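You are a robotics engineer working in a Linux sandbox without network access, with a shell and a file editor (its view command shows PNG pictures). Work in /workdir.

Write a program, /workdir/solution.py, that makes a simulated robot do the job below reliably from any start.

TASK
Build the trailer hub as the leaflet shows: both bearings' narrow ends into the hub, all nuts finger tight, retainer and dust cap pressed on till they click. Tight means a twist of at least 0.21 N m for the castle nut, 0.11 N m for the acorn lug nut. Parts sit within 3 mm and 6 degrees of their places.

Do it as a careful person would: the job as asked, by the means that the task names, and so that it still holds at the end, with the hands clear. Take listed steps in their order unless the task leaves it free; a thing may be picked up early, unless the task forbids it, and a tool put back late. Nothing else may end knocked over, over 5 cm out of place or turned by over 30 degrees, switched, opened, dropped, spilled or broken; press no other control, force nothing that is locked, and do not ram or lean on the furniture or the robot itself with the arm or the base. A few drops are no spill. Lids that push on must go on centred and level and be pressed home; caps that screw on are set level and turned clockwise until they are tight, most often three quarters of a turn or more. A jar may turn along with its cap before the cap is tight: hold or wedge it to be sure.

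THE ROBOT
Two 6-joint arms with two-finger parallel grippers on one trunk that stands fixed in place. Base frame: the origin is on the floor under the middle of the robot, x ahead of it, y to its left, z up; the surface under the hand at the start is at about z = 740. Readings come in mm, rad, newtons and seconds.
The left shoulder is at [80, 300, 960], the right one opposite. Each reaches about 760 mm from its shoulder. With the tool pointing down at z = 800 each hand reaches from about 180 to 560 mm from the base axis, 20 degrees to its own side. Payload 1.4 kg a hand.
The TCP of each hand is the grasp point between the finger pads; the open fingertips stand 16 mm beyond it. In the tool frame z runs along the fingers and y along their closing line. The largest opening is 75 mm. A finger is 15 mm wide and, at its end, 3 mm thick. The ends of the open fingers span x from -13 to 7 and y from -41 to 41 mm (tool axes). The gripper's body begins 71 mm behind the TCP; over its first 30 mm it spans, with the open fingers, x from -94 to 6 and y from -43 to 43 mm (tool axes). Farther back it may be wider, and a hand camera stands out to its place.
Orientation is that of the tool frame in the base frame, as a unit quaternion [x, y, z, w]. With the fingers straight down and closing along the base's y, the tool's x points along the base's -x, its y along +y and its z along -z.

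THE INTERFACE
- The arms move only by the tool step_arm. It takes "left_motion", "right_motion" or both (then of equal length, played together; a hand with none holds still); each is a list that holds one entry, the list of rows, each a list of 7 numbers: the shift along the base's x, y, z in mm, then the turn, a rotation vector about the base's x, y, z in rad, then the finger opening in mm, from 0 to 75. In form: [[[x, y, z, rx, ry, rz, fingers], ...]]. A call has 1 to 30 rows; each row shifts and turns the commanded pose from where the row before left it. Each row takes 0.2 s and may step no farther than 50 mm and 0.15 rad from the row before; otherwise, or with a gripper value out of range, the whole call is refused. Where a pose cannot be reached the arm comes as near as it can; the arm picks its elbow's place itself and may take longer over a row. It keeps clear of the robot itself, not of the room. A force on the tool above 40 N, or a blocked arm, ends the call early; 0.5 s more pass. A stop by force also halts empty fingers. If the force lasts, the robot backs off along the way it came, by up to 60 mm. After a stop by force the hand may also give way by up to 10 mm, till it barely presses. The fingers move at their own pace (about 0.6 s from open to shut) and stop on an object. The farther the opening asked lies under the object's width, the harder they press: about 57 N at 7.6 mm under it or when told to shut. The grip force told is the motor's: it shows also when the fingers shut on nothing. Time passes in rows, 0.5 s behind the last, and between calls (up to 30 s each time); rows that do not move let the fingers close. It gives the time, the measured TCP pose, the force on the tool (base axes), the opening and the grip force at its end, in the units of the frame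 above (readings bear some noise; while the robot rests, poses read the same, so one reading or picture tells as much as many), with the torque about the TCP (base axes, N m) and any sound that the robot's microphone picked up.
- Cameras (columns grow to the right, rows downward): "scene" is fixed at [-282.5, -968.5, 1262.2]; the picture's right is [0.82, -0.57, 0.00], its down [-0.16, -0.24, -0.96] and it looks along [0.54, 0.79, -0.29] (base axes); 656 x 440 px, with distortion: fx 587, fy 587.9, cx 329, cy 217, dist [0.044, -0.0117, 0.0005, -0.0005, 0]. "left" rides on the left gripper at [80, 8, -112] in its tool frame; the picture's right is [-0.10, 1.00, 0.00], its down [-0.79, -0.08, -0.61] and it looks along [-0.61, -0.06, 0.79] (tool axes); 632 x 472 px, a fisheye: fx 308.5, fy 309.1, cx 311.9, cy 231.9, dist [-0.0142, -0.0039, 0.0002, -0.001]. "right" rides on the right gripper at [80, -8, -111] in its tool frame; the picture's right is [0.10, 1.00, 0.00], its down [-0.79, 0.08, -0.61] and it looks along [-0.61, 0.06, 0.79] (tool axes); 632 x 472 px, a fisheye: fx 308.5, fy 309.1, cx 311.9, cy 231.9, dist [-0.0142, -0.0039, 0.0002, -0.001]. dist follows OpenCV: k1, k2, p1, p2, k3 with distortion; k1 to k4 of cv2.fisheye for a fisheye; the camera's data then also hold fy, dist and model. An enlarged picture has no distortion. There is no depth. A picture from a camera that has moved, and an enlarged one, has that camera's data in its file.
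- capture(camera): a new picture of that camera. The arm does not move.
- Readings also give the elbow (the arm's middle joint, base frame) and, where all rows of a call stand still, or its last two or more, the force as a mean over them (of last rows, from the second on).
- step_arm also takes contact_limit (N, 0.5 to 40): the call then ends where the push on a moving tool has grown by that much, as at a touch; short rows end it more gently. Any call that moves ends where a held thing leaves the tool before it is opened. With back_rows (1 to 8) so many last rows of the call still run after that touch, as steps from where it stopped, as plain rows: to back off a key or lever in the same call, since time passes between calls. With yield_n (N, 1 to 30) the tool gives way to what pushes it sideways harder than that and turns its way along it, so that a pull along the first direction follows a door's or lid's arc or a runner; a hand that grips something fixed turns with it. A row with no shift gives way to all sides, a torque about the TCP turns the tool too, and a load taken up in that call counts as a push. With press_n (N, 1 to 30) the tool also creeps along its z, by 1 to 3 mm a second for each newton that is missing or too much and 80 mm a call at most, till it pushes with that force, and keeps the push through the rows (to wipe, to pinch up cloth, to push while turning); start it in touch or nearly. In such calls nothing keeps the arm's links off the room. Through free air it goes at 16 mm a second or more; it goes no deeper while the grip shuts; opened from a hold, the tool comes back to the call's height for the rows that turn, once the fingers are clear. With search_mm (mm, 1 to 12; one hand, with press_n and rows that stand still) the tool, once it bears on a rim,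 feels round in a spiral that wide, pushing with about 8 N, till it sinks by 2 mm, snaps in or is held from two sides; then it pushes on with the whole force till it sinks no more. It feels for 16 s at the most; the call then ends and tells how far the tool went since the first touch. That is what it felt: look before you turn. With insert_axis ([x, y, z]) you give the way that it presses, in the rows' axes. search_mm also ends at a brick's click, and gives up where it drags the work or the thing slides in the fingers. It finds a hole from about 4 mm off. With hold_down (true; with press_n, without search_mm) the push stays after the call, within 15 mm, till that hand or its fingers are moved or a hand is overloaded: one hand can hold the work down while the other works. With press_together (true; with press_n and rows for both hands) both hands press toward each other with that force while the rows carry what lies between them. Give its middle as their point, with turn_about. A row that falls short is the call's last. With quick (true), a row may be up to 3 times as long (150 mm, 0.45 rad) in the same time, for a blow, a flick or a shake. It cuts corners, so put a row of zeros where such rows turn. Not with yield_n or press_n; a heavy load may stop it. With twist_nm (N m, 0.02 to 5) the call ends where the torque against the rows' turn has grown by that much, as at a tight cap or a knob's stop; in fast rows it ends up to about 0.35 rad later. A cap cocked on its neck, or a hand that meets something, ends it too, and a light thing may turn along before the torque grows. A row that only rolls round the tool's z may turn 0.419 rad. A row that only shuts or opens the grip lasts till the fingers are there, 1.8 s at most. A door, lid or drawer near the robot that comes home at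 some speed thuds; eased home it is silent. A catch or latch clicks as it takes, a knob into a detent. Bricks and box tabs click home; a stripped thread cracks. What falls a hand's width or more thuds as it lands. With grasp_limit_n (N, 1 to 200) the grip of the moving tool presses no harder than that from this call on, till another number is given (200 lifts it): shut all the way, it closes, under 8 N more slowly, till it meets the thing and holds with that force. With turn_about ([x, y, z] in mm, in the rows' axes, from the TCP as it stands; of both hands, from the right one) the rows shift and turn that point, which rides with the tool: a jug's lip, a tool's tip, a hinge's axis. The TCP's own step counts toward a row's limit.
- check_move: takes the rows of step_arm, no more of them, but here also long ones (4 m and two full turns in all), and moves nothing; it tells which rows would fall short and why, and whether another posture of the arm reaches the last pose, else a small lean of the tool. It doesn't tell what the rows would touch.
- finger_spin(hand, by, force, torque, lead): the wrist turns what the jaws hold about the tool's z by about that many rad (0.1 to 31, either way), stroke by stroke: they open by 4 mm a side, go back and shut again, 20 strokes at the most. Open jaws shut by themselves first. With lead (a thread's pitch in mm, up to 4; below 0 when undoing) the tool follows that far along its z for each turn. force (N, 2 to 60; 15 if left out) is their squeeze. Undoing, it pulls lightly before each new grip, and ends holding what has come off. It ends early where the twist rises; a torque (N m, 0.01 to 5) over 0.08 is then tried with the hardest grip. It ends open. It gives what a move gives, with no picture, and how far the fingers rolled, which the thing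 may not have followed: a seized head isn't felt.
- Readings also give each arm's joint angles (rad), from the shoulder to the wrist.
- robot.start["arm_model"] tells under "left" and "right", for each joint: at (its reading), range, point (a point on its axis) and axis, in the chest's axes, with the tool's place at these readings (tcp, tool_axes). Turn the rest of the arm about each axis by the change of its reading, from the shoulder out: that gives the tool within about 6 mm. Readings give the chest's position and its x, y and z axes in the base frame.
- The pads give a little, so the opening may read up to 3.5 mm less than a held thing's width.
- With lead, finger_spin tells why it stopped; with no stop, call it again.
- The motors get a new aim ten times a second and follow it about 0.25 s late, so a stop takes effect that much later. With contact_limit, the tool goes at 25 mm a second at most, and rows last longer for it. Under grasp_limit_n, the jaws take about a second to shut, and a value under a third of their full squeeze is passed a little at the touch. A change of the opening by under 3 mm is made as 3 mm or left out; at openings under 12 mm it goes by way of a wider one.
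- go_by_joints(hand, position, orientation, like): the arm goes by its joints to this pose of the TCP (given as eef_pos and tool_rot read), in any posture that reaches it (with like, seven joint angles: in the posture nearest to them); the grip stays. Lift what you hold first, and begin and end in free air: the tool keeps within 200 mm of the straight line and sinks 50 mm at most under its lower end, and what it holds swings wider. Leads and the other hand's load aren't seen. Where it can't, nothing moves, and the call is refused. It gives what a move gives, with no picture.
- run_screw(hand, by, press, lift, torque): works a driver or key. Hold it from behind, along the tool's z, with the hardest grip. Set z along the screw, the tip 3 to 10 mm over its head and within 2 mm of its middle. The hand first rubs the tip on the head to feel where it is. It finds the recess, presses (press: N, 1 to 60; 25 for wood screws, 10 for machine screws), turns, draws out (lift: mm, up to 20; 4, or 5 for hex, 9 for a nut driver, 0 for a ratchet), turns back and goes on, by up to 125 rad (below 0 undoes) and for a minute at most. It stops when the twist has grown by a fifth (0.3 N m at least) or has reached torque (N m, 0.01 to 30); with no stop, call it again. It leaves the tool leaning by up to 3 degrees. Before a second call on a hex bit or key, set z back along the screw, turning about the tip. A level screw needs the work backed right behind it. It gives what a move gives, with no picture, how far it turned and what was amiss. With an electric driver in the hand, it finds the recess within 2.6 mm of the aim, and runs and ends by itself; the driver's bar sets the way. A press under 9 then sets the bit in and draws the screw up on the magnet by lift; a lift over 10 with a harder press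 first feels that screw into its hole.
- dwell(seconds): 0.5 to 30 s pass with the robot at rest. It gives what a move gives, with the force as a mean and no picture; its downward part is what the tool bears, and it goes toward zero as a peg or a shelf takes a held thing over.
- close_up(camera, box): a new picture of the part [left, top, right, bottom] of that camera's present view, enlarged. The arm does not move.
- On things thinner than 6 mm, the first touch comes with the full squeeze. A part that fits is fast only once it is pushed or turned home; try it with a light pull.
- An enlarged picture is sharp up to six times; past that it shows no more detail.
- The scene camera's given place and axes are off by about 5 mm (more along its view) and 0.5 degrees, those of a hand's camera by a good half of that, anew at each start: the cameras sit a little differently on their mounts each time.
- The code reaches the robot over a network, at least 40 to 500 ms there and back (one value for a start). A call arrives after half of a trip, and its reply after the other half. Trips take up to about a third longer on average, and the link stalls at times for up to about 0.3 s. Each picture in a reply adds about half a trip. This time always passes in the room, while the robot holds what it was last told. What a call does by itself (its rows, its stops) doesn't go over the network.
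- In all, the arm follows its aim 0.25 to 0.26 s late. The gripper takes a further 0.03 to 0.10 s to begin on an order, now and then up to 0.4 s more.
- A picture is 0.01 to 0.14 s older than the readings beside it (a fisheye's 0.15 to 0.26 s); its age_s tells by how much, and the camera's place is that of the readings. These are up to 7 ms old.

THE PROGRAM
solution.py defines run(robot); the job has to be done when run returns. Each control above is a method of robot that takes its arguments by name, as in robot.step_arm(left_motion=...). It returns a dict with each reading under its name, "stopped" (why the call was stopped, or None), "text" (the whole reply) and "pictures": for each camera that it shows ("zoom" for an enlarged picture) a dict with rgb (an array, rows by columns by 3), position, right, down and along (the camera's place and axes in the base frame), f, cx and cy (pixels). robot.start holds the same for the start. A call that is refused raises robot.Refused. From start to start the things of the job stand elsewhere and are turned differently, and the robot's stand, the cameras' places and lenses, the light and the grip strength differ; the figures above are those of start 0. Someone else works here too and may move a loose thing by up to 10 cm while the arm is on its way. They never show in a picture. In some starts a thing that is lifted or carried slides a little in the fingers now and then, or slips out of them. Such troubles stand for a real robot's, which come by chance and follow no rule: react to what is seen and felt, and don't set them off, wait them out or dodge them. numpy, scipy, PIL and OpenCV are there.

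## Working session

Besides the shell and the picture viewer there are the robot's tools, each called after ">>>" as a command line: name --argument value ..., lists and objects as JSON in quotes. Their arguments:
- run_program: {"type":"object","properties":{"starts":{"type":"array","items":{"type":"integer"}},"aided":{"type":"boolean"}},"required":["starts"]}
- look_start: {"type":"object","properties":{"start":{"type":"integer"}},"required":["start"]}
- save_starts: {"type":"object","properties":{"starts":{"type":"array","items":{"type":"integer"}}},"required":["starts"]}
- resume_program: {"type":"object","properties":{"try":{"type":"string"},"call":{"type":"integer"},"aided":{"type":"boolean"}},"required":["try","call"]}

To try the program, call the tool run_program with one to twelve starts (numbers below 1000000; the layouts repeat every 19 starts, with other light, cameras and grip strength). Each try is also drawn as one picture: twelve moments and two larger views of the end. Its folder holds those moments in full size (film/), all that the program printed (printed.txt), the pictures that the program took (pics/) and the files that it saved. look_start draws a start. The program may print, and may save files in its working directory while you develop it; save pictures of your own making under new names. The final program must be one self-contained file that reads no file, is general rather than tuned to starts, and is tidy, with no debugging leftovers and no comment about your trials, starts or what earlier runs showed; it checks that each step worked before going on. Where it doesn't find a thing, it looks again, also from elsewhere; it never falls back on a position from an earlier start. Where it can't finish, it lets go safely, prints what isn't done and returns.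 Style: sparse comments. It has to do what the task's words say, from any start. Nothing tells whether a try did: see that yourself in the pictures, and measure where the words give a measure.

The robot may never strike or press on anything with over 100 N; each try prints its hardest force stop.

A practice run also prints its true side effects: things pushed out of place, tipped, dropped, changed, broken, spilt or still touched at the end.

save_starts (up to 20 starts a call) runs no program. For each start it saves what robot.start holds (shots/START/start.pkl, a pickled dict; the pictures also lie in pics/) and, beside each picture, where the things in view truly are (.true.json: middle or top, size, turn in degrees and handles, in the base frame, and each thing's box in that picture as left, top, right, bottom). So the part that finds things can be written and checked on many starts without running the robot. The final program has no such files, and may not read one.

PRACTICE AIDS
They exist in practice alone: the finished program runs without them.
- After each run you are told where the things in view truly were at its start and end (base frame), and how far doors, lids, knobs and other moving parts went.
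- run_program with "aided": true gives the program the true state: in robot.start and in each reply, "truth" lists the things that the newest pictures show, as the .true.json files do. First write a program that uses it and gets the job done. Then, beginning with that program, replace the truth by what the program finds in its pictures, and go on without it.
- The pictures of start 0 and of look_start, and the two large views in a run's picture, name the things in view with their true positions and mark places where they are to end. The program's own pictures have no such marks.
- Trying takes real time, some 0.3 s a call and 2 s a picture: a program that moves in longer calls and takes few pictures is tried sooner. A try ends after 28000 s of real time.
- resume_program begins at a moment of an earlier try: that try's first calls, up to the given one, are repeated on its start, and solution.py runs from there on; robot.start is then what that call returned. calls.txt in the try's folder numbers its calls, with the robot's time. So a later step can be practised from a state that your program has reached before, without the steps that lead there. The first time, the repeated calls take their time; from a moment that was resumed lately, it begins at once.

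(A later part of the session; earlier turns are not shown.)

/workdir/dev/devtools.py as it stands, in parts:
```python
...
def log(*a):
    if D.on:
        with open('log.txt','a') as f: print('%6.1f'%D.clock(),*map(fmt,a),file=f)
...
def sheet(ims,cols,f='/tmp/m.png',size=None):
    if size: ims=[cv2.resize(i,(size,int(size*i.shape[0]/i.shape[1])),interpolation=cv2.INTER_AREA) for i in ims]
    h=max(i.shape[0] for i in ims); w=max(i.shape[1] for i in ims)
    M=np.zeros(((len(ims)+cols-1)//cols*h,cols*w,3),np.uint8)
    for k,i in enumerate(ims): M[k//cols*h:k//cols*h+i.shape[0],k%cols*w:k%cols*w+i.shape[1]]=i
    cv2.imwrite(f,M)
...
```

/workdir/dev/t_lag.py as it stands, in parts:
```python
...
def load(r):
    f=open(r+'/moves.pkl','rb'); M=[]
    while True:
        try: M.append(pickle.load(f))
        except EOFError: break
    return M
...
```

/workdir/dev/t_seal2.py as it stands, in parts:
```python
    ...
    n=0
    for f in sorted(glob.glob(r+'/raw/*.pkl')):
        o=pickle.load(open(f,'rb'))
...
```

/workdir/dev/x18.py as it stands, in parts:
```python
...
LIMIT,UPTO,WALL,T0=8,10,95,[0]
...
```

>>> run_program --starts '[57,58,60,63,64,66,69,71,72,73,74,75]' --aided true

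```text
start 57: the program ran to its end; ended at 1950 s after 986 calls; force stops 0; side effects: none; picture: runs/050_start57/film.png
truly, at the start (base frame, mm): hub grease seal middle [276.0, -129.0, 745.0], turned -108.0 degrees; tapered hub bearing middle [454.0, -177.0, 757.0], turned -34.0 degrees; alloy wheel hub middle [389.0, 363.0, 777.0], turned 4.0 degrees; tapered hub bearing middle [350.0, -230.0, 757.0], turned -90.0 degrees; spindle washer middle [435.0, -240.0, 759.0], turned -90.0 degrees; castle nut middle [515.0, 171.0, 754.0], turned -21.0 degrees; nut retainer middle [519.0, 88.0, 754.0], turned 88.0 degrees; hub dust cap middle [280.0, 187.0, 758.0], turned -99.0 degrees; acorn lug nut middle [585.0, -192.0, 750.0], turned -145.0 degrees; acorn lug nut middle [582.0, -135.0, 750.0], turned 133.0 degrees; acorn lug nut middle [406.0, -10.0, 752.0], turned 123.0 degrees; acorn lug nut middle [369.0, -117.0, 760.0], turned 5.0 degrees; acorn lug nut middle [488.0, -303.0, 750.0], turned 100.0 degrees; hub parts board middle [425.0, -155.0, 749.0], turned -90.0 degrees; leaflet middle [753.0, 110.0, 873.0], turned -104.0 degrees
truly, at the end (base frame, mm): alloy wheel hub middle [451.0, 100.0, 834.0], turned -15.0 degrees; tapered hub bearing middle [450.0, 100.0, 864.0], turned -75.0 degrees; spindle washer middle [450.0, 100.0, 872.0], turned -15.0 degrees; castle nut middle [452.0, 106.0, 889.0], turned -101.0 degrees; nut retainer middle [477.0, 277.0, 747.0], turned 107.0 degrees; hub dust cap middle [280.0, 187.0, 758.0], turned -99.0 degrees; acorn lug nut middle [585.0, -192.0, 750.0], turned -145.0 degrees; acorn lug nut middle [582.0, -135.0, 750.0], turned 133.0 degrees; acorn lug nut middle [406.0, -10.0, 752.0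], turned 123.0 degrees; acorn lug nut middle [369.0, -117.0, 760.0], turned 5.0 degrees; acorn lug nut middle [488.0, -303.0, 750.0], turned 100.0 degrees; hub parts board middle [425.0, -155.0, 749.0], turned -90.0 degrees; leaflet middle [753.0, 110.0, 873.0], turned -104.0 degrees
END Abort('wall') 5 troubles 4 min 95

start 58: the program ran to its end; ended at 1469 s after 843 calls; force stops 0; side effects: wj lug is still touched; picture: runs/050_start58/film.png
truly, at the start (base frame, mm): hub grease seal middle [620.0, -264.0, 751.0], turned -6.0 degrees; tapered hub bearing middle [619.0, 162.0, 747.0], turned -76.0 degrees; alloy wheel hub middle [520.0, 395.0, 777.0], turned 10.0 degrees; tapered hub bearing middle [428.0, -222.0, 757.0], turned -80.0 degrees; spindle washer middle [514.0, -218.0, 759.0], turned -80.0 degrees; castle nut middle [396.0, 245.0, 748.0], turned -160.0 degrees; nut retainer middle [336.0, 168.0, 747.0], turned -77.0 degrees; hub dust cap middle [359.0, 431.0, 758.0], turned -142.0 degrees; acorn lug nut middle [609.0, 16.0, 750.0], turned -82.0 degrees; acorn lug nut middle [299.0, -101.0, 750.0], turned -171.0 degrees; acorn lug nut middle [428.0, 178.0, 750.0], turned 2.0 degrees; acorn lug nut middle [335.0, 65.0, 750.0], turned 42.0 degrees; acorn lug nut middle [649.0, -147.0, 750.0], turned 145.0 degrees; hub parts board middle [490.0, -136.0, 749.0], turned -80.0 degrees; leaflet middle [787.0, 252.0, 873.0], turned -89.0 degrees
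truly, at the end (base frame, mm): alloy wheel hub middle [501.0, 150.0, 834.0], turned -14.0 degrees; hub dust cap middle [500.0, 150.0, 885.0], turned 155.0 degrees; acorn lug nut middle [609.0, 16.0, 750.0], turned -82.0 degrees; acorn lug nut middle [456.0, 114.0, 870.0], turned 135.0 degrees; acorn lug nut middle [514.0, 206.0, 866.0], turned -70.0 degrees; acorn lug nut middle [335.0, 65.0, 750.0], turned 42.0 degrees; acorn lug nut middle [649.0, -147.0, 750.0], turned 145.0 degrees; hub parts board middle [489.0, -135.0, 749.0], turned -80.0 degrees; leaflet middle [787.0, 252.0, 873.0], turned -89.0 degrees
END Abort('wall') 9 troubles 4 min 95

start 60: the program ran to its end; ended at 1315 s after 713 calls; force stops 0; side effects: none; picture: runs/050_start60/film.png
truly, at the start (base frame, mm): hub grease seal middle [435.0, 46.0, 750.0], turned 56.0 degrees; tapered hub bearing middle [257.0, -10.0, 747.0], turned 52.0 degrees; alloy wheel hub middle [422.0, 322.0, 777.0], turned -149.0 degrees; tapered hub bearing middle [350.0, -180.0, 757.0], turned -90.0 degrees; spindle washer middle [435.0, -190.0, 759.0], turned -90.0 degrees; castle nut middle [581.0, 291.0, 748.0], turned 150.0 degrees; nut retainer middle [448.0, -31.0, 757.0], turned 55.0 degrees; hub dust cap middle [274.0, 166.0, 758.0], turned -120.0 degrees; acorn lug nut middle [381.0, -257.0, 750.0], turned -35.0 degrees; acorn lug nut middle [334.0, 67.0, 750.0], turned -28.0 degrees; acorn lug nut middle [273.0, -129.0, 750.0], turned 35.0 degrees; acorn lug nut middle [528.0, -64.0, 760.0], turned 125.0 degrees; acorn lug nut middle [589.0, -211.0, 750.0], turned 61.0 degrees; hub parts board middle [425.0, -105.0, 749.0], turned -90.0 degrees; leaflet middle [756.0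, 216.0, 873.0], turned -89.0 degrees
truly, at the end (base frame, mm): alloy wheel hub middle [449.0, 151.0, 834.0], turned 139.0 degrees; hub dust cap middle [450.0, 150.0, 885.0], turned -81.0 degrees; acorn lug nut middle [381.0, -257.0, 750.0], turned -35.0 degrees; acorn lug nut middle [455.0, 207.0, 866.0], turned -140.0 degrees; acorn lug nut middle [412.0, 107.0, 866.0], turned 86.0 degrees; acorn lug nut middle [528.0, -64.0, 760.0], turned 125.0 degrees; acorn lug nut middle [589.0, -211.0, 750.0], turned 61.0 degrees; hub parts board middle [425.0, -105.0, 749.0], turned -90.0 degrees; leaflet middle [756.0, 216.0, 873.0], turned -89.0 degrees
END Abort('step9') 10 troubles 0 min 87

start 63: the program ran to its end; ended at 1405 s after 758 calls; force stops 0; side effects: wj lug is still touched; picture: runs/050_start63/film.png
truly, at the start (base frame, mm): hub grease seal middle [565.0, -181.0, 750.0], turned -1.0 degrees; tapered hub bearing middle [425.0, -31.0, 757.0], turned 97.0 degrees; alloy wheel hub middle [516.0, 407.0, 777.0], turned -84.0 degrees; tapered hub bearing middle [368.0, -85.0, 757.0], turned -104.0 degrees; spindle washer middle [448.0, -116.0, 759.0], turned -104.0 degrees; castle nut middle [309.0, 294.0, 748.0], turned 5.0 degrees; nut retainer middle [563.0, 272.0, 747.0], turned -95.0 degrees; hub dust cap middle [295.0, 384.0, 758.0], turned -32.0 degrees; acorn lug nut middle [380.0, 323.0, 755.0], turned -99.0 degrees; acorn lug nut middle [276.0, -135.0, 750.0], turned 104.0 degrees; acorn lug nut middle [574.0, -44.0, 759.0], turned -126.0 degrees; acorn lug nut middle [579.0, 209.0, 750.0], turned 30.0 degrees; acorn lug nut middle [572.0, 103.0, 750.0], turned -111.0 degrees; hub parts board middle [459.0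, -31.0, 749.0], turned -104.0 degrees; leaflet middle [766.0, 227.0, 873.0], turned -95.0 degrees
truly, at the end (base frame, mm): alloy wheel hub middle [450.0, 249.0, 834.0], turned -126.0 degrees; hub dust cap middle [451.0, 250.0, 885.0], turned -119.0 degrees; acorn lug nut middle [380.0, 323.0, 755.0], turned -99.0 degrees; acorn lug nut middle [433.0, 196.0, 867.0], turned 158.0 degrees; acorn lug nut middle [434.0, 305.0, 866.0], turned 21.0 degrees; acorn lug nut middle [579.0, 209.0, 750.0], turned 30.0 degrees; acorn lug nut middle [572.0, 103.0, 750.0], turned -111.0 degrees; hub parts board middle [459.0, -31.0, 749.0], turned -104.0 degrees; leaflet middle [766.0, 227.0, 873.0], turned -95.0 degrees
END Abort('wall') 9 troubles 7 min 95

start 64: the program ran to its end; ended at 1464 s after 826 calls; force stops 0; side effects: none; picture: runs/050_start64/film.png
truly, at the start (base frame, mm): hub grease seal middle [328.0, -123.0, 745.0], turned 7.0 degrees; tapered hub bearing middle [449.0, 101.0, 747.0], turned -31.0 degrees; alloy wheel hub middle [543.0, 440.0, 777.0], turned 35.0 degrees; tapered hub bearing middle [400.0, -130.0, 757.0], turned -90.0 degrees; spindle washer middle [485.0, -140.0, 759.0], turned -90.0 degrees; castle nut middle [317.0, 200.0, 748.0], turned -179.0 degrees; nut retainer middle [427.0, 219.0, 753.0], turned -138.0 degrees; hub dust cap middle [365.0, 492.0, 758.0], turned 164.0 degrees; acorn lug nut middle [601.0, 236.0, 750.0], turned -97.0 degrees; acorn lug nut middle [445.0, -44.0, 760.0], turned 170.0 degrees; acorn lug nut middle [515.0, 86.0, 750.0], turned 90.0 degrees; acorn lug nut middle [388.0, 154.0, 750.0], turned -117.0 degrees; acorn lug nut middle [481.0, -246.0, 750.0], turned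 158.0 degrees; hub parts board middle [475.0, -55.0, 749.0], turned -90.0 degrees; leaflet middle [791.0, 115.0, 873.0], turned -100.0 degrees
truly, at the end (base frame, mm): alloy wheel hub middle [500.0, 198.0, 834.0], turned -93.0 degrees; spindle washer middle [474.0, 154.0, 850.0], turned 101.0 degrees; hub dust cap middle [500.0, 199.0, 885.0], turned 34.0 degrees; acorn lug nut middle [455.0, 235.0, 866.0], turned 77.0 degrees; acorn lug nut middle [446.0, -45.0, 760.0], turned 170.0 degrees; acorn lug nut middle [415.0, 343.0, 750.0], turned 14.0 degrees; acorn lug nut middle [557.0, 196.0, 866.0], turned -91.0 degrees; acorn lug nut middle [481.0, -246.0, 750.0], turned 158.0 degrees; hub parts board middle [475.0, -57.0, 749.0], turned -90.0 degrees; leaflet middle [791.0, 115.0, 873.0], turned -100.0 degrees
END Abort('wall') 9 troubles 5 min 95

start 66: the program ran to its end; ended at 943 s after 614 calls; force stops 2, the hardest at 40 N; side effects: wj castle nut is still touched; picture: runs/050_start66/film.png
truly, at the start (base frame, mm): hub grease seal middle [484.0, -97.0, 755.0], turned 73.0 degrees; tapered hub bearing middle [360.0, 23.0, 747.0], turned 165.0 degrees; alloy wheel hub middle [570.0, 272.0, 777.0], turned -132.0 degrees; tapered hub bearing middle [457.0, -170.0, 757.0], turned -92.0 degrees; spindle washer middle [542.0, -182.0, 759.0], turned -92.0 degrees; castle nut middle [390.0, -290.0, 748.0], turned -36.0 degrees; nut retainer middle [679.0, -275.0, 747.0], turned -16.0 degrees; hub dust cap middle [372.0, 270.0, 758.0], turned -11.0 degrees; acorn lug nut middle [576.0, -55.0, 760.0], turned -17.0 degrees; acorn lug nut middle [395.0, -133.0, 750.0], turned -35.0 degrees; acorn lug nut middle [345.0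, -89.0, 750.0], turned -159.0 degrees; acorn lug nut middle [390.0, -209.0, 750.0], turned 67.0 degrees; hub parts board middle [534.0, -97.0, 749.0], turned -92.0 degrees
truly, at the end (base frame, mm): alloy wheel hub middle [549.0, 150.0, 834.0], turned -119.0 degrees; tapered hub bearing middle [550.0, 150.0, 864.0], turned -57.0 degrees; spindle washer middle [550.0, 149.0, 872.0], turned -105.0 degrees; castle nut middle [550.0, 150.0, 882.0], turned 26.0 degrees; nut retainer middle [679.0, -275.0, 747.0], turned -16.0 degrees; hub dust cap middle [372.0, 270.0, 758.0], turned -11.0 degrees; acorn lug nut middle [576.0, -55.0, 760.0], turned -17.0 degrees; acorn lug nut middle [675.0, 19.0, 750.0], turned -161.0 degrees; acorn lug nut middle [395.0, -133.0, 750.0], turned -35.0 degrees; acorn lug nut middle [345.0, -89.0, 750.0], turned -159.0 degrees; acorn lug nut middle [390.0, -209.0, 750.0], turned 67.0 degrees; hub parts board middle [534.0, -97.0, 749.0], turned -92.0 degrees; leaflet middle [843.0, 186.0, 873.0], turned -84.0 degrees
END Abort('trouble8') 5 troubles 8 min 60

start 69: the program ran to its end; ended at 790 s after 543 calls; force stops 0; side effects: none; picture: runs/050_start69/film.png
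truly, at the start (base frame, mm): hub grease seal middle [327.0, -33.0, 745.0], turned 176.0 degrees; tapered hub bearing middle [437.0, 161.0, 756.0], turned 7.0 degrees; alloy wheel hub middle [521.0, 452.0, 777.0], turned -180.0 degrees; tapered hub bearing middle [441.0, -176.0, 757.0], turned -82.0 degrees; spindle washer middle [527.0, -175.0, 759.0], turned -82.0 degrees; castle nut middle [510.0, 340.0, 748.0], turned -118.0 degrees; nut retainer middle [345.0, 163.0, 747.0], turned -42.0 degrees; hub dust cap middle [340.0, 251.0, 758.0], turned 121.0 degrees; acorn lug nut middle [595.0, -62.0, 760.0], turned -146.0 degrees; acorn lug nut middle [444.0, -112.0, 760.0], turned 173.0 degrees; acorn lug nut middle [552.0, 56.0, 756.0], turned 8.0 degrees; acorn lug nut middle [503.0, 138.0, 760.0], turned -119.0 degrees; acorn lug nut middle [558.0, 202.0, 759.0], turned -65.0 degrees; hub parts board middle [506.0, -92.0, 749.0], turned -82.0 degrees; leaflet middle [782.0, 93.0, 873.0], turned -96.0 degrees
truly, at the end (base frame, mm): hub grease seal middle [499.0, 199.0, 806.0], turned -94.0 degrees; tapered hub bearing middle [500.0, 200.0, 822.0], turned -95.0 degrees; alloy wheel hub middle [521.0, 452.0, 777.0], turned -180.0 degrees; tapered hub bearing middle [441.0, -176.0, 757.0], turned -82.0 degrees; spindle washer middle [527.0, -175.0, 759.0], turned -82.0 degrees; castle nut middle [510.0, 340.0, 748.0], turned -118.0 degrees; nut retainer middle [345.0, 163.0, 747.0], turned -42.0 degrees; hub dust cap middle [340.0, 251.0, 758.0], turned 121.0 degrees; acorn lug nut middle [595.0, -62.0, 760.0], turned -146.0 degrees; acorn lug nut middle [444.0, -112.0, 760.0], turned 173.0 degrees; acorn lug nut middle [552.0, 56.0, 756.0], turned 8.0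 degrees; acorn lug nut middle [503.0, 138.0, 760.0], turned -119.0 degrees; acorn lug nut middle [558.0, 202.0, 759.0], turned -65.0 degrees; leaflet middle [782.0, 93.0, 873.0], turned -96.0 degrees; hub parts board middle [506.0, -92.0, 749.0], turned -82.0 degrees
END Abort('trouble8') 1 troubles 8 min 47

start 71: the program ran to its end; ended at 1276 s after 760 calls; force stops 1, the hardest at 40 N; side effects: none; picture: runs/050_start71/film.png
truly, at the start (base frame, mm): hub grease seal middle [584.0, -35.0, 745.0], turned 173.0 degrees; tapered hub bearing middle [304.0, 184.0, 747.0], turned -179.0 degrees; alloy wheel hub middle [506.0, 394.0, 777.0], turned 158.0 degrees; tapered hub bearing middle [350.0, -180.0, 757.0], turned -90.0 degrees; spindle washer middle [435.0, -190.0, 759.0], turned -90.0 degrees; castle nut middle [487.0, -283.0, 748.0], turned 48.0 degrees; nut retainer middle [270.0, 80.0, 747.0], turned -151.0 degrees; hub dust cap middle [326.0, 287.0, 758.0], turned 91.0 degrees; acorn lug nut middle [532.0, 134.0, 750.0], turned 79.0 degrees; acorn lug nut middle [569.0, 138.0, 750.0], turned -11.0 degrees; acorn lug nut middle [452.0, -46.0, 760.0], turned 85.0 degrees; acorn lug nut middle [371.0, 46.0, 750.0], turned -158.0 degrees; acorn lug nut middle [244.0, -203.0, 750.0], turned 114.0 degrees; hub parts board middle [425.0, -105.0, 749.0], turned -90.0 degrees; leaflet middle [761.0, 214.0, 873.0], turned -90.0 degrees
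truly, at the end (base frame, mm): alloy wheel hub middle [449.0, 151.0, 834.0], turned 140.0 degrees; hub dust cap middle [449.0, 150.0, 885.0], turned 71.0 degrees; acorn lug nut middle [538.0, 270.0, 750.0], turned 0.0 degrees; acorn lug nut middle [451.0, -48.0, 760.0], turned 84.0 degrees; acorn lug nut middle [453.0, 207.0, 866.0], turned 39.0 degrees; acorn lug nut middle [245.0, -203.0, 750.0], turned 114.0 degrees; hub parts board middle [424.0, -107.0, 749.0], turned -90.0 degrees
END Abort('trouble8') 9 troubles 8 min 77

start 72: the program ran to its end; ended at 1206 s after 697 calls; force stops 0; side effects: none; picture: runs/050_start72/film.png
truly, at the start (base frame, mm): hub grease seal middle [581.0, 124.0, 745.0], turned 61.0 degrees; tapered hub bearing middle [312.0, -44.0, 757.0], turned -123.0 degrees; alloy wheel hub middle [485.0, 357.0, 777.0], turned 80.0 degrees; tapered hub bearing middle [350.0, -230.0, 757.0], turned -90.0 degrees; spindle washer middle [435.0, -240.0, 759.0], turned -90.0 degrees; castle nut middle [512.0, 18.0, 753.0], turned 31.0 degrees; nut retainer middle [336.0, -164.0, 757.0], turned 32.0 degrees; hub dust cap middle [309.0, 224.0, 758.0], turned -109.0 degrees; acorn lug nut middle [380.0, 3.0, 750.0], turned 107.0 degrees; acorn lug nut middle [332.0, 88.0, 750.0], turned -55.0 degrees; acorn lug nut middle [584.0, -24.0, 750.0], turned -167.0 degrees; acorn lug nut middle [467.0, -322.0, 750.0], turned -138.0 degrees; acorn lug nut middle [278.0, -225.0, 750.0], turned 120.0 degrees; hub parts board middle [425.0, -155.0, 749.0], turned -90.0 degrees; leaflet middle [767.0, 77.0, 873.0], turned -80.0 degrees
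truly, at the end (base frame, mm): alloy wheel hub middle [450.0, 101.0, 834.0], turned 70.0 degrees; hub dust cap middle [450.0, 100.0, 885.0], turned -117.0 degrees; acorn lug nut middle [380.0, 3.0, 750.0], turned 107.0 degrees; acorn lug nut middle [452.0, 157.0, 866.0], turned -20.0 degrees; acorn lug nut middle [415.0, 55.0, 866.0], turned 120.0 degrees; acorn lug nut middle [467.0, -322.0, 750.0], turned -138.0 degrees; acorn lug nut middle [278.0, -225.0, 750.0], turned 120.0 degrees; hub parts board middle [422.0, -158.0, 749.0], turned -89.0 degrees; leaflet middle [767.0, 77.0, 873.0], turned -80.0 degrees
END Abort('step9') 10 troubles 1 min 88

start 73: the program ran to its end; ended at 1534 s after 786 calls; force stops 0; side effects: none; picture: runs/050_start73/film.png
truly, at the start (base frame, mm): hub grease seal middle [351.0, -28.0, 754.0], turned -163.0 degrees; tapered hub bearing middle [329.0, -135.0, 747.0], turned 85.0 degrees; alloy wheel hub middle [389.0, 182.0, 777.0], turned -123.0 degrees; tapered hub bearing middle [400.0, -180.0, 757.0], turned -90.0 degrees; spindle washer middle [485.0, -190.0, 759.0], turned -90.0 degrees; castle nut middle [483.0, -272.0, 748.0], turned 169.0 degrees; nut retainer middle [553.0, -214.0, 757.0], turned -93.0 degrees; hub dust cap middle [514.0, 337.0, 758.0], turned 164.0 degrees; acorn lug nut middle [638.0, 32.0, 750.0], turned 22.0 degrees; acorn lug nut middle [621.0, -160.0, 750.0], turned 91.0 degrees; acorn lug nut middle [519.0, -52.0, 760.0], turned -65.0 degrees; acorn lug nut middle [442.0, -100.0, 760.0], turned -54.0 degrees; acorn lug nut middle [408.0, 11.0, 760.0], turned -80.0 degrees; hub parts board middle [475.0, -105.0, 749.0], turned -90.0 degrees; leaflet middle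 [781.0, 81.0, 873.0], turned -89.0 degrees
truly, at the end (base frame, mm): alloy wheel hub middle [500.0, 149.0, 834.0], turned -142.0 degrees; hub dust cap middle [501.0, 150.0, 885.0], turned 139.0 degrees; acorn lug nut middle [399.0, 320.0, 750.0], turned 82.0 degrees; acorn lug nut middle [621.0, -160.0, 750.0], turned 91.0 degrees; acorn lug nut middle [469.0, 102.0, 870.0], turned -59.0 degrees; acorn lug nut middle [441.0, -99.0, 760.0], turned -53.0 degrees; acorn lug nut middle [498.0, 207.0, 866.0], turned -15.0 degrees; hub parts board middle [474.0, -104.0, 749.0], turned -90.0 degrees; leaflet middle [781.0, 81.0, 873.0], turned -89.0 degrees
END Abort('wall') 9 troubles 0 min 95

start 74: the program ran to its end; ended at 502 s after 287 calls; force stops 0; side effects: none; picture: runs/050_start74/film.png
truly, at the start (base frame, mm): hub grease seal middle [307.0, -19.0, 745.0], turned -37.0 degrees; tapered hub bearing middle [562.0, 115.0, 753.0], turned 150.0 degrees; alloy wheel hub middle [398.0, 406.0, 777.0], turned 104.0 degrees; tapered hub bearing middle [417.0, -163.0, 757.0], turned -91.0 degrees; spindle washer middle [502.0, -175.0, 759.0], turned -91.0 degrees; castle nut middle [585.0, 313.0, 748.0], turned -121.0 degrees; nut retainer middle [344.0, 128.0, 747.0], turned 96.0 degrees; hub dust cap middle [360.0, 237.0, 758.0], turned -31.0 degrees; acorn lug nut middle [555.0, -91.0, 760.0], turned -167.0 degrees; acorn lug nut middle [569.0, 192.0, 755.0], turned 85.0 degrees; acorn lug nut middle [618.0, 239.0, 750.0], turned -24.0 degrees; acorn lug nut middle [348.0, -99.0, 750.0], turned -97.0 degrees; acorn lug nut middle [539.0, -23.0, 760.0], turned 76.0 degrees; hub parts board middle [494.0, -90.0, 749.0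], turned -91.0 degrees; leaflet middle [818.0, 177.0, 873.0], turned -82.0 degrees
truly, at the end (base frame, mm): hub grease seal middle [500.0, 200.0, 801.0], turned 46.0 degrees; tapered hub bearing middle [500.0, 200.0, 814.0], turned 161.0 degrees; alloy wheel hub middle [398.0, 406.0, 777.0], turned 104.0 degrees; tapered hub bearing middle [417.0, -163.0, 757.0], turned -91.0 degrees; spindle washer middle [502.0, -175.0, 759.0], turned -91.0 degrees; castle nut middle [585.0, 313.0, 748.0], turned -121.0 degrees; nut retainer middle [344.0, 128.0, 747.0], turned 96.0 degrees; hub dust cap middle [360.0, 237.0, 758.0], turned -31.0 degrees; acorn lug nut middle [555.0, -91.0, 760.0], turned -167.0 degrees; acorn lug nut middle [578.0, 180.0, 753.0], turned 84.0 degrees; acorn lug nut middle [348.0, -99.0, 750.0], turned -97.0 degrees; acorn lug nut middle [539.0, -23.0, 760.0], turned 76.0 degrees; leaflet middle [818.0, 177.0, 873.0], turned -82.0 degrees; hub parts board middle [494.0, -90.0, 749.0], turned -91.0 degrees
END Abort('trouble8') 2 troubles 8 min 26

start 75: the program ran to its end; ended at 1251 s after 705 calls; force stops 0; side effects: none; picture: runs/050_start75/film.png
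truly, at the start (base frame, mm): hub grease seal middle [567.0, 224.0, 745.0], turned 26.0 degrees; tapered hub bearing middle [342.0, 278.0, 747.0], turned 176.0 degrees; alloy wheel hub middle [435.0, 508.0, 777.0], turned 34.0 degrees; tapered hub bearing middle [351.0, -50.0, 757.0], turned -90.0 degrees; spindle washer middle [436.0, -61.0, 759.0], turned -90.0 degrees; castle nut middle [551.0, 147.0, 755.0], turned -19.0 degrees; nut retainer middle [296.0, -170.0, 747.0], turned 107.0 degrees; hub dust cap middle [275.0, 425.0, 758.0], turned 121.0 degrees; acorn lug nut middle [270.0, -52.0, 750.0], turned 167.0 degrees; acorn lug nut middle [608.0, -100.0, 750.0], turned -129.0 degrees; acorn lug nut middle [425.0, -183.0, 750.0], turned 79.0 degrees; acorn lug nut middle [257.0, 70.0, 750.0], turned -54.0 degrees; acorn lug nut middle [452.0, 14.0, 760.0], turned 134.0 degrees; hub parts board middle [426.0, 24.0, 749.0], turned -90.0 degrees; leaflet middle [731.0, 217.0, 873.0], turned -87.0 degrees
truly, at the end (base frame, mm): alloy wheel hub middle [452.0, 250.0, 834.0], turned 4.0 degrees; hub dust cap middle [451.0, 250.0, 885.0], turned 31.0 degrees; acorn lug nut middle [446.0, 306.0, 866.0], turned 20.0 degrees; acorn lug nut middle [421.0, 201.0, 866.0], turned 118.0 degrees; acorn lug nut middle [425.0, -183.0, 750.0], turned 79.0 degrees; acorn lug nut middle [257.0, 70.0, 750.0], turned -54.0 degrees; acorn lug nut middle [452.0, 14.0, 760.0], turned 134.0 degrees; hub parts board middle [426.0, 24.0, 749.0], turned -90.0 degrees; leaflet middle [731.0, 217.0, 873.0], turned -87.0 degrees
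END Abort('step9') 10 troubles 2 min 91
```

```bash
cd /workdir; for r in runs/050_*; do echo "== $r $(grep STEP $r/log.txt | sed 's/STEP//' | awk '{printf "%d ",$1}')"; grep TROUBLE $r/log.txt | sed "s/TROUBLE//; s/Trouble//; s/'//g" | cut -c1-170; done
```

```text
== runs/050_start57 220 311 381 504 563 658 
 710.4  castle nut 0 Missing(cannot find the castle nut) [fit, screw, regrip, see]
1248.9  castle nut 1 (cannot find the castle nut) [fit, fetch, candidates]
1487.2  castle nut 2 (cannot find the castle nut) [fit, fetch, candidates]
1729.4  castle nut 3 (cannot find the castle nut) [fit, fetch, candidates]
== runs/050_start58 198 311 363 531 615 724 944 1020 1069 1317 
 402.2  hub 0 (missed the lug nut) [fit, clear_round_spindle, restage, take]
 538.0  outer bearing 0 Missing(cannot find the outer bearing) [fit, fetch, take, see]
 772.7  castle nut 0 (stopped in row 20 (left hand): the held thing left the tool; the commanded pose is now the measured one) [fit, bring_on, enter, sink, wriggle, follo
 962.0  retainer 0 (stopped in row 6 (left hand): the held thing left the tool; the commanded pose is now the measured one) [fit, fetch, take, withdraw, line, follow, sen
== runs/050_start60 202 280 335 388 425 468 626 682 750 1026 
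== runs/050_start63 192 328 377 456 540 580 821 887 952 1148 1168 
 211.2  grease seal 0 Missing(cannot find the grease seal) [fit, fetch, shift, restage, take, see]
 473.9  outer bearing 0 (stopped in row 6 (left hand): the held thing left the tool; the commanded pose is now the measured one) [fit, fetch, take, withdraw, line, follow
 587.6  castle nut 0 Missing(cannot find the castle nut) [fit, fetch, take, see]
 604.5  castle nut 1 Missing(cannot find the castle nut) [fit, fetch, take, see]
 623.1  castle nut 2 Missing(cannot find the castle nut) [fit, fetch, take, see]
 641.4  castle nut 3 Missing(cannot find the castle nut) [fit, fetch, take, see]
 660.4  castle nut 4 Missing(cannot find the castle nut) [fit, fetch, take, see]
== runs/050_start64 224 378 428 582 622 687 848 919 966 1173 
 243.8  grease seal 0 (missed the grease seal) [fit, fetch, take]
 302.7  grease seal 1 (missed the grease seal) [fit, fetch, take]
 368.1  grease seal 2 (stopped in row 3 (left hand): the held thing left the tool; the commanded pose is now the measured one) [fit, bring_on, align, line, follow, send]
 645.8  washer 0 (cannot make out the washer) [fit, fetch, take, feel]
1370.3  lug nut 0 Missing(cannot find the lug nut) [fit, screw, regrip, see]
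== runs/050_start66 170 310 371 433 481 586 
 186.5  grease seal 0 (no free grasp) [fit, fetch, take, cheapest]
 259.7  grease seal 1 (the grease seal sits askew) [fit, judge]
 276.2  grease seal 2 (stopped in row 11 (left hand): the held thing left the tool; the commanded pose is now the measured one) [fit, fetch, take, withdraw, line, follow,
 708.0  castle nut 0 (the arm fell short) [fit, screw, stroke, twist, follow, send]
 794.7  castle nut 1 (the arm fell short) [fit, screw, regrip, follow, send]
 829.0  castle nut 2 (the arm fell short) [fit, screw, regrip, follow, send]
 866.8  castle nut 3 (stopped in row 1 (left hand): the force on the tool passed its limit at 40 N (the readings are from after the stop); the commanded pose is now the m
 942.8  castle nut 4 (stopped in row 6 (left hand): the force on the tool passed its limit at 40 N (the readings are from after the stop); the commanded pose is now the m
    import traceback; log(, step.kind.name, self.setbacks, repr(trouble), [f.name for f in traceback.extract_tb(again.__traceback__)][1:]); self.checkpoint(trouble)  #dev
== runs/050_start69 387 417 
 413.4  grease seal 0 (stopped in row 3 (left hand): the held thing left the tool; the commanded pose is now the measured one) [fit, bring_on, align, line, follow, send]
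 476.1  inner bearing 0 (the inner bearing sits askew) [fit, judge]
 525.2  inner bearing 1 (the inner bearing sits askew) [fit, judge]
 582.5  inner bearing 2 (the inner bearing sits askew) [fit, judge]
 632.6  inner bearing 3 (the inner bearing sits askew) [fit, judge]
 686.7  inner bearing 4 (the inner bearing sits askew) [fit, judge]
 736.1  inner bearing 5 (the inner bearing sits askew) [fit, judge]
 790.1  inner bearing 6 (the inner bearing sits askew) [fit, judge]
    import traceback; log(, step.kind.name, self.setbacks, repr(trouble), [f.name for f in traceback.extract_tb(again.__traceback__)][1:]); self.checkpoint(trouble)  #dev
== runs/050_start71 197 283 326 400 442 488 730 802 893 1159 
 204.3  grease seal 0 Missing(cannot find the grease seal) [fit, fetch, take, see]
 737.3  retainer 0 Missing(cannot find the retainer) [fit, fetch, take, see]
 819.0  dust cap 0 (stopped in row 6 (left hand): the held thing left the tool; the commanded pose is now the measured one) [fit, fetch, take, withdraw, line, follow, sen
 901.8  lug nut 0 (stopped in row 3 (left hand): the force on the tool passed its limit at 40 N (the readings are from after the stop); the commanded pose is now the meas
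1171.2  lug nut 0 Missing(cannot find the lug nut) [fit, fetch, take, see]
1206.5  lug nut 1 Missing(cannot find the lug nut) [fit, fetch, take, see]
1242.6  lug nut 2 Missing(cannot find the lug nut) [fit, fetch, take, see]
1276.1  lug nut 3 Missing(cannot find the lug nut) [fit, fetch, take, see]
    import traceback; log(, step.kind.name, self.setbacks, repr(trouble), [f.name for f in traceback.extract_tb(again.__traceback__)][1:]); self.checkpoint(trouble)  #dev
== runs/050_start72 163 231 273 370 409 510 658 714 763 996 
 226.7  grease seal 0 (cannot make out the grease seal) [fit, bring_on, enter, align, feel]
== runs/050_start73 242 335 392 500 551 657 887 1013 1078 1356 1381 
== runs/050_start74 174 239 305 
 350.0  hub 0 Missing(cannot find the lug nut) [fit, clear_round_spindle, restage, take, see]
 382.4  hub 1 Missing(cannot find the lug nut) [fit, clear_round_spindle, restage, take, see]
 399.0  hub 2 Missing(cannot find the lug nut) [fit, clear_round_spindle, restage, take, see]
 418.3  hub 3 Missing(cannot find the lug nut) [fit, clear_round_spindle, restage, take, see]
 438.5  hub 4 Missing(cannot find the lug nut) [fit, clear_round_spindle, restage, take, see]
 460.8  hub 5 Missing(cannot find the lug nut) [fit, clear_round_spindle, restage, take, see]
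 480.9  hub 6 Missing(cannot find the lug nut) [fit, clear_round_spindle, restage, take, see]
 502.2  hub 7 Missing(cannot find the lug nut) [fit, clear_round_spindle, restage, take, see]
    import traceback; log(, step.kind.name, self.setbacks, repr(trouble), [f.name for f in traceback.extract_tb(again.__traceback__)][1:]); self.checkpoint(trouble)  #dev
== runs/050_start75 194 241 290 372 407 441 622 678 734 1038 
 473.7  castle nut 0 (stopped in row 18 (left hand): the held thing left the tool; the commanded pose is now the measured one) [fit, bring_on, enter, sink, wriggle, follo
 750.1  lug nut 0 (missed the lug nut) [fit, fetch, take]
```

```bash
cd /workdir && cat > lg.sh <<'E'
#!/bin/bash
# lg.sh run t0 t1 [exclude-regex] : log excerpt
awk -v a=$2 -v b=$3 '$1+0>=a && $1+0<=b' /workdir/runs/$1*/log.txt | grep -v -E "settle|SAVED|WALL|travel|${4:-zzzz}" | sed -E 's/array//g; s/ +/ /g; s/\[ /[/g; s/([0-9]\.[0-9])[0-9]/\1/g; s/the commanded pose is now the measured one//; s/toolx.*//' | cut -c1-${W:-150}
E
chmod +x lg.sh; ./lg.sh 050_start57 680 740; cat m.sh
```

```text
 682.8 feel castle nut [-0.1 0.0 0.4] [-0.1 0.1 0.0] 0.6 w 27.6
 682.8 hub [-1.6 -1.5 0.7] tilt 0.0 spun -0.3 0.7
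 682.8 align [0.5 2.9 7.8] 0.6
 682.8 cmp castle nut rel [1.0 2.6 168.2] true [449.0, 104.0, 909.0] tilt 2 hub [([451.0, 100.0, 834.0], -15.0)] 
 688.0 feel castle nut [-0.0 -0.0 0.2 ] [0.1 -0.0 -0.0] 0.7 w 27.6
 688.0 hub [-1.1 0.0 0.3] tilt 0.1 spun 0.2 0.7
 688.0 align [-1.6 -1.9 -1.1] 1.1
 688.0 cmp castle nut rel [-0.7 -2.3 159.2] true [447.0, 100.0, 900.0] tilt 2 hub [([451.0, 100.0, 834.0], -15.0)] 
 691.9 feel castle nut [-0.2 0.1 0.2] [-0.3 -0.2 0.0] 0.6 w 27.6
 691.9 hub [-1.0 0.5 0.6] tilt 0.2 spun 0.0 0.7
 691.9 align [-2.3 0.3 0.5] 0.3
 691.9 cmp castle nut rel [-1.7 -0.4 160.9] true [446.0, 102.0, 902.0] tilt 2 hub [([451.0, 100.0, 834.0], -15.0)] 
 694.7 feel castle nut [0.0 -0.1 -0.0] [0.1 0.0 -0.0] 0.7 w 27.6
 694.7 hub [-0.5 0.1 0.8] tilt 0.2 spun 0.0 0.7
 694.7 align [-0.8 0.6 0.6] 0.2
 694.7 cmp castle nut rel [-0.6 -0.1 161.0] true [447.0, 102.0, 902.0] tilt 1 hub [([451.0, 100.0, 834.0], -15.0)] 
 697.7 feel castle nut [0.3 -0.0 -0.5] [0.2 -0. -0.0] 0.6 w 27.6
 697.7 hub [-0.4 0.5 0.8] tilt 0.1 spun 0.0 0.7
 697.7 entered [-1.9 1.2 146.4] height 145.0 tilt 1.0
 697.7 cmp castle nut rel [-1.7 0.8 154.5] true [446.0, 103.0, 895.0] tilt 2 hub [([451.0, 100.0, 834.0], -15.0)] 
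 704.2 hub [-1.7 1.7 0.5 ] tilt 0.4 spun -0.1 0.7
 704.2 inspect castle nut height 130.1 seat 135 [-3.5 1.1 129.5 ] tilt 2.5 0.4
 704.2 wrench 10 43.6 50.0 190.0
 710.4 see castle nut (([-7.1, 3.3, -0.0]), 4.5) 0.2
 710.4 TROUBLE castle nut 0 Missing('cannot find the castle nut') ['fit', 'screw', 'regrip', 'see']
 716.5 hub [-0.6 0.9 0.7] tilt 0.5 spun 0.1 0.6
 721.0 hub [-0.4 1.4 0.6] tilt 0.2 spun 0.0 0.7
 725.2 hub [-0.6 -0.9 0.5] tilt 0.2 spun -0.0 0.7
 728.2 hub [-0.0 1.2 1.0] tilt 0.0 spun 0.0 0.7
 732.1 fix hub [-2.4 1.4 0.4] 0.6
 735.7 fix hub [-3.7 1.2 0.9] 0.6
#!/bin/bash
# m.sh run cols size [first last]
python3 - "$@" <<'P'
import sys,glob,cv2; sys.path.insert(0,'/workdir/dev')
from devtools import sheet
r=glob.glob('/workdir/runs/'+sys.argv[1]+'*')[0]; fs=sorted(glob.glob(r+'/tr/*.jpg'))
if len(sys.argv)>5: fs=[f for f in fs if int(sys.argv[4])<=int(f.split('/')[-1][:3])<=int(sys.argv[5])]
elif len(sys.argv)>4: fs=[f for f in fs if any(k in f.split('/')[-1] for k in sys.argv[4].split(','))]
sheet([cv2.imread(f) for f in fs],int(sys.argv[2]),size=int(sys.argv[3]))
P
```

```bash
cd /workdir && cat > tt.py <<'E'
# tt.py run t0 t1 [cols size] [name]: raw pictures between two times, with truth of the named thing
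import sys,glob,pickle,cv2,numpy as np; sys.path.insert(0,'/workdir/dev')
from devtools import sheet
r=glob.glob('/workdir/runs/'+sys.argv[1]+'*')[0]; t0,t1=map(float,sys.argv[2:4]); ims=[]
cols,size=(int(sys.argv[4]),int(sys.argv[5])) if len(sys.argv)>5 else (3,400)
fs=sorted(glob.glob(r+'/raw/*.pkl'))
def T(i): return pickle.load(open(fs[i],'rb'))
lo,hi=0,len(fs)
while lo<hi:
    m=(lo+hi)//2
    if T(m)['t']<t0: lo=m+1
    else: hi=m
for i in range(lo,len(fs)):
    d=T(i)
    if d['t']>t1: break
    im=d['data']['rgb'][:,:,::-1].copy(); im=(255*(im/255.)**0.75).astype(np.uint8); s=size/max(im.shape[:2]); im=cv2.resize(im,None,fx=s,fy=s,interpolation=cv2.INTER_AREA)
    cv2.putText(im,'%d t%.0f'%(i+1,d['t']),(3,14),0,0.5,(0,255,255),1); ims.append(im)
    if len(sys.argv)>6: print(i+1,round(d['t']),[(list(map(int,t['centre'])),int(t['yaw']),t['tilt']) for t in d['truth'] or [] if sys.argv[6] in t['name']])
sheet(ims,cols)
E
python3 tt.py 050_start57 690 722 3 420 castle; ./lg.sh 050_start57 694 700 zzz; grep -n " 69[5-9]\.\| 70[0-4]\." runs/050_start57/log.txt | grep -i "sink\|wrig\|!" | cut -c1-150
```

```text
121 692 [([446, 102, 902], -30, 2)]
122 695 [([447, 102, 902], -30, 1)]
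123 698 [([446, 103, 895], -30, 2)]
124 704 [([452, 106, 889], -101, 33)]
125 710 [([452, 106, 889], -101, 33)]
126 716 [([452, 106, 889], -101, 33)]
127 721 [([452, 106, 889], -101, 33)]
 694.7 feel castle nut [0.0 -0.1 -0.0] [0.1 0.0 -0.0] 0.7 w 27.6
 694.7 hub [-0.5 0.1 0.8] tilt 0.2 spun 0.0 0.7
 694.7 align [-0.8 0.6 0.6] 0.2
 694.7 cmp castle nut rel [-0.6 -0.1 161.0] true [447.0, 102.0, 902.0] tilt 1 hub [([451.0, 100.0, 834.0], -15.0)] 
 697.7 feel castle nut [0.3 -0.0 -0.5] [0.2 -0. -0.0] 0.6 w 27.6
 697.7 hub [-0.4 0.5 0.8] tilt 0.1 spun 0.0 0.7
 697.7 entered [-1.9 1.2 146.4] height 145.0 tilt 1.0
 697.7 cmp castle nut rel [-1.7 0.8 154.5] true [446.0, 103.0, 895.0] tilt 2 hub [([451.0, 100.0, 834.0], -15.0)] 
```

View /tmp/m.png

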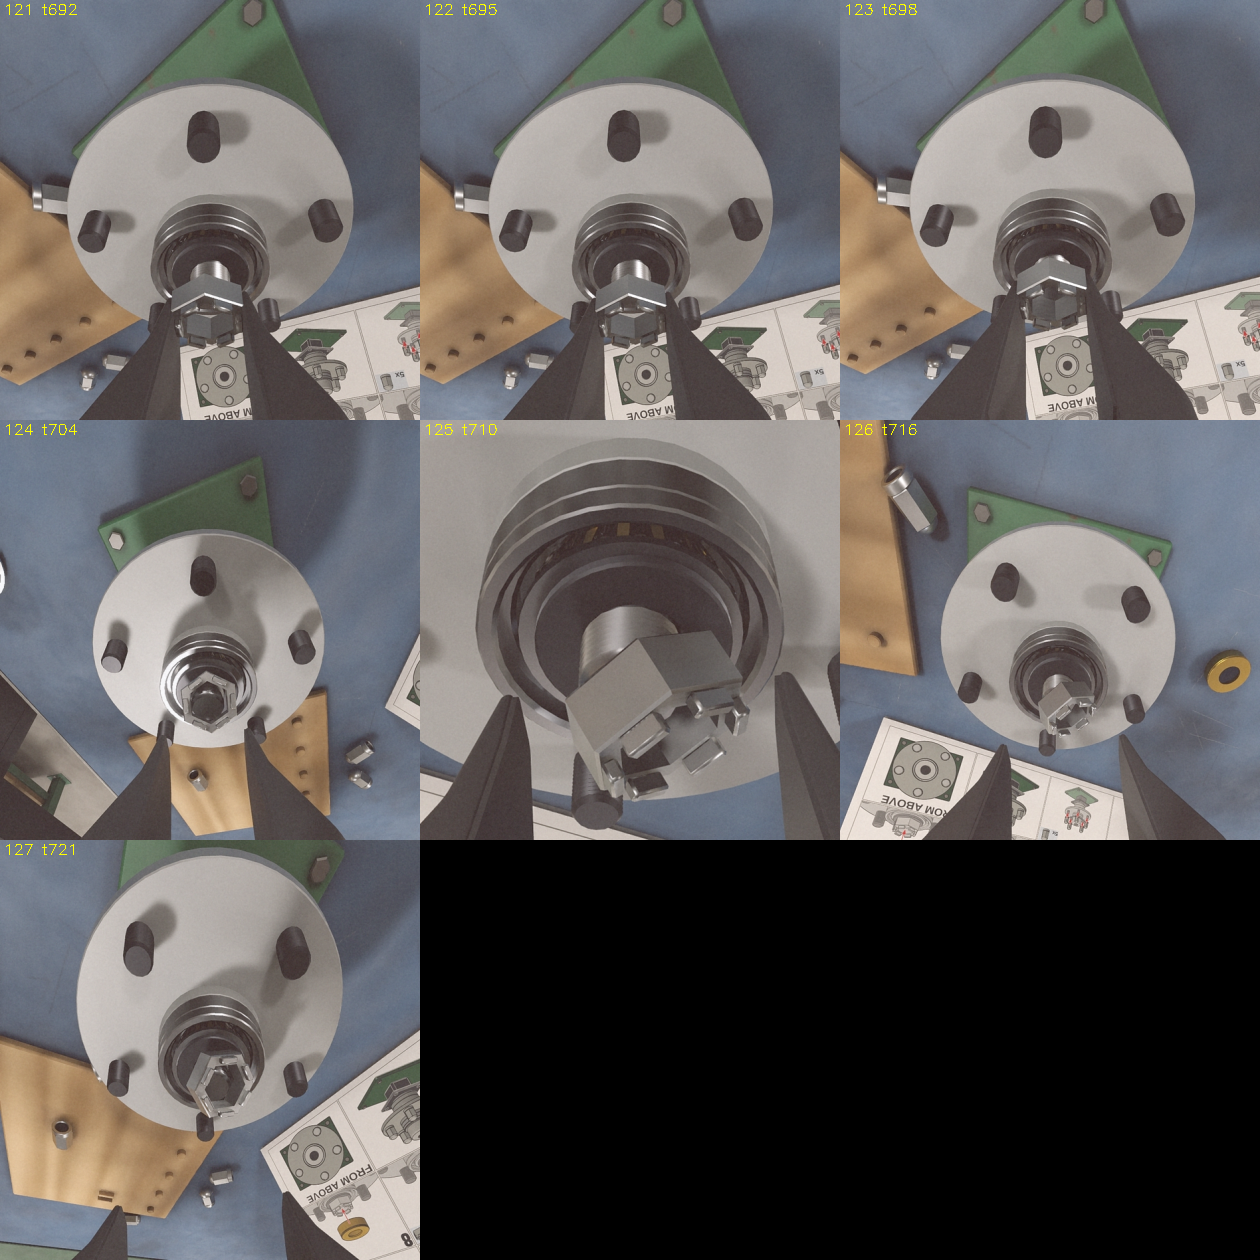

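```bash
cd /workdir && ./lg.sh 050_start64 622 690 "hub \[|cmp"; python3 tt.py 050_start64 630 690 4 320 washer
```

```text
 622.0 inspect outer bearing height 116.9 seat 117.7 [0.1 0.0 116.9] tilt 0.1 0.7
 622.0 STEP 4 washer
 626.4 see washer (([4.9, -12.5, 6.0]), 0.7) 0.9
 628.4 see washer (([1.1, -0.7, -3.4]), 0.5) 0.8
 633.6 close in 0.3 [2.0 0.4 -2.5]
 636.3 close in 3.3 [-1.1 1.6 -2.4]
 642.1 close in 21.8 [-7.6 -0.0 1.6]
 643.0 gripping, miss [9.6 0.1 -2.2 ]
 645.8 lifted washer w 35.0 58.9
 645.8 TROUBLE washer 0 Trouble('cannot make out the washer') ['fit', 'fetch', 'take', 'feel']
 657.9 feel washer [8.1 -1.3 -30.0] [-0.1 36.8 -0.4] 0.6 w 34.9
 657.9 align [-27.3 3.2 29.0] 37.4
 663.7 feel washer [-3.2 1.4 -0.7] [0.1 -1.5 -0.5] 0.6 w 34.9
 663.7 align [-6.7 5.6 2.6] 1.4
 668.6 feel washer [-2.7 1.8 -0.6] [-0.1 -1.3 0.5 ] 0.6 w 34.9
 668.6 align [0.0 1.6 2.2] 1.6
 672.2 feel washer [-0.6 -4.7 -0.6] [-0.2 -0.4 0.7] 0.6 w 34.9
 672.2 align [-0.4 -5.6 1.8] 1.8
 677.0 feel washer [-2.5 4.2 -2.4] [0.0 -0.1 -0.1] 0.4 w 34.9
 677.0 align [-1.7 3.4 2.3] 0.0
 683.1 feel washer [8.6 2.0 1.7] [0.3 0.1 -1.1] 0.5 w 34.9
 683.1 entered [-1.0 5.4 131.5] height 131.2 tilt 2.7
 687.5 inspect washer height 128.9 seat 132.2 [0.3 -5.3 127.6] tilt 3.4 0.6
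 687.5 STEP 5 castle nut
119 646 [([484, -140, 760], -90, 3)]
120 650 [([514, -171, 867], -90, 13)]
121 658 [([521, 195, 947], -58, 7)]
122 664 [([516, 200, 941], -67, 44)]
123 669 [([523, 194, 938], -67, 42)]
124 672 [([525, 192, 936], -67, 42)]
125 677 [([525, 196, 933], -66, 40)]
126 683 [([525, 195, 917], -65, 38)]
127 688 [([560, 183, 850], -157, 180)]
```

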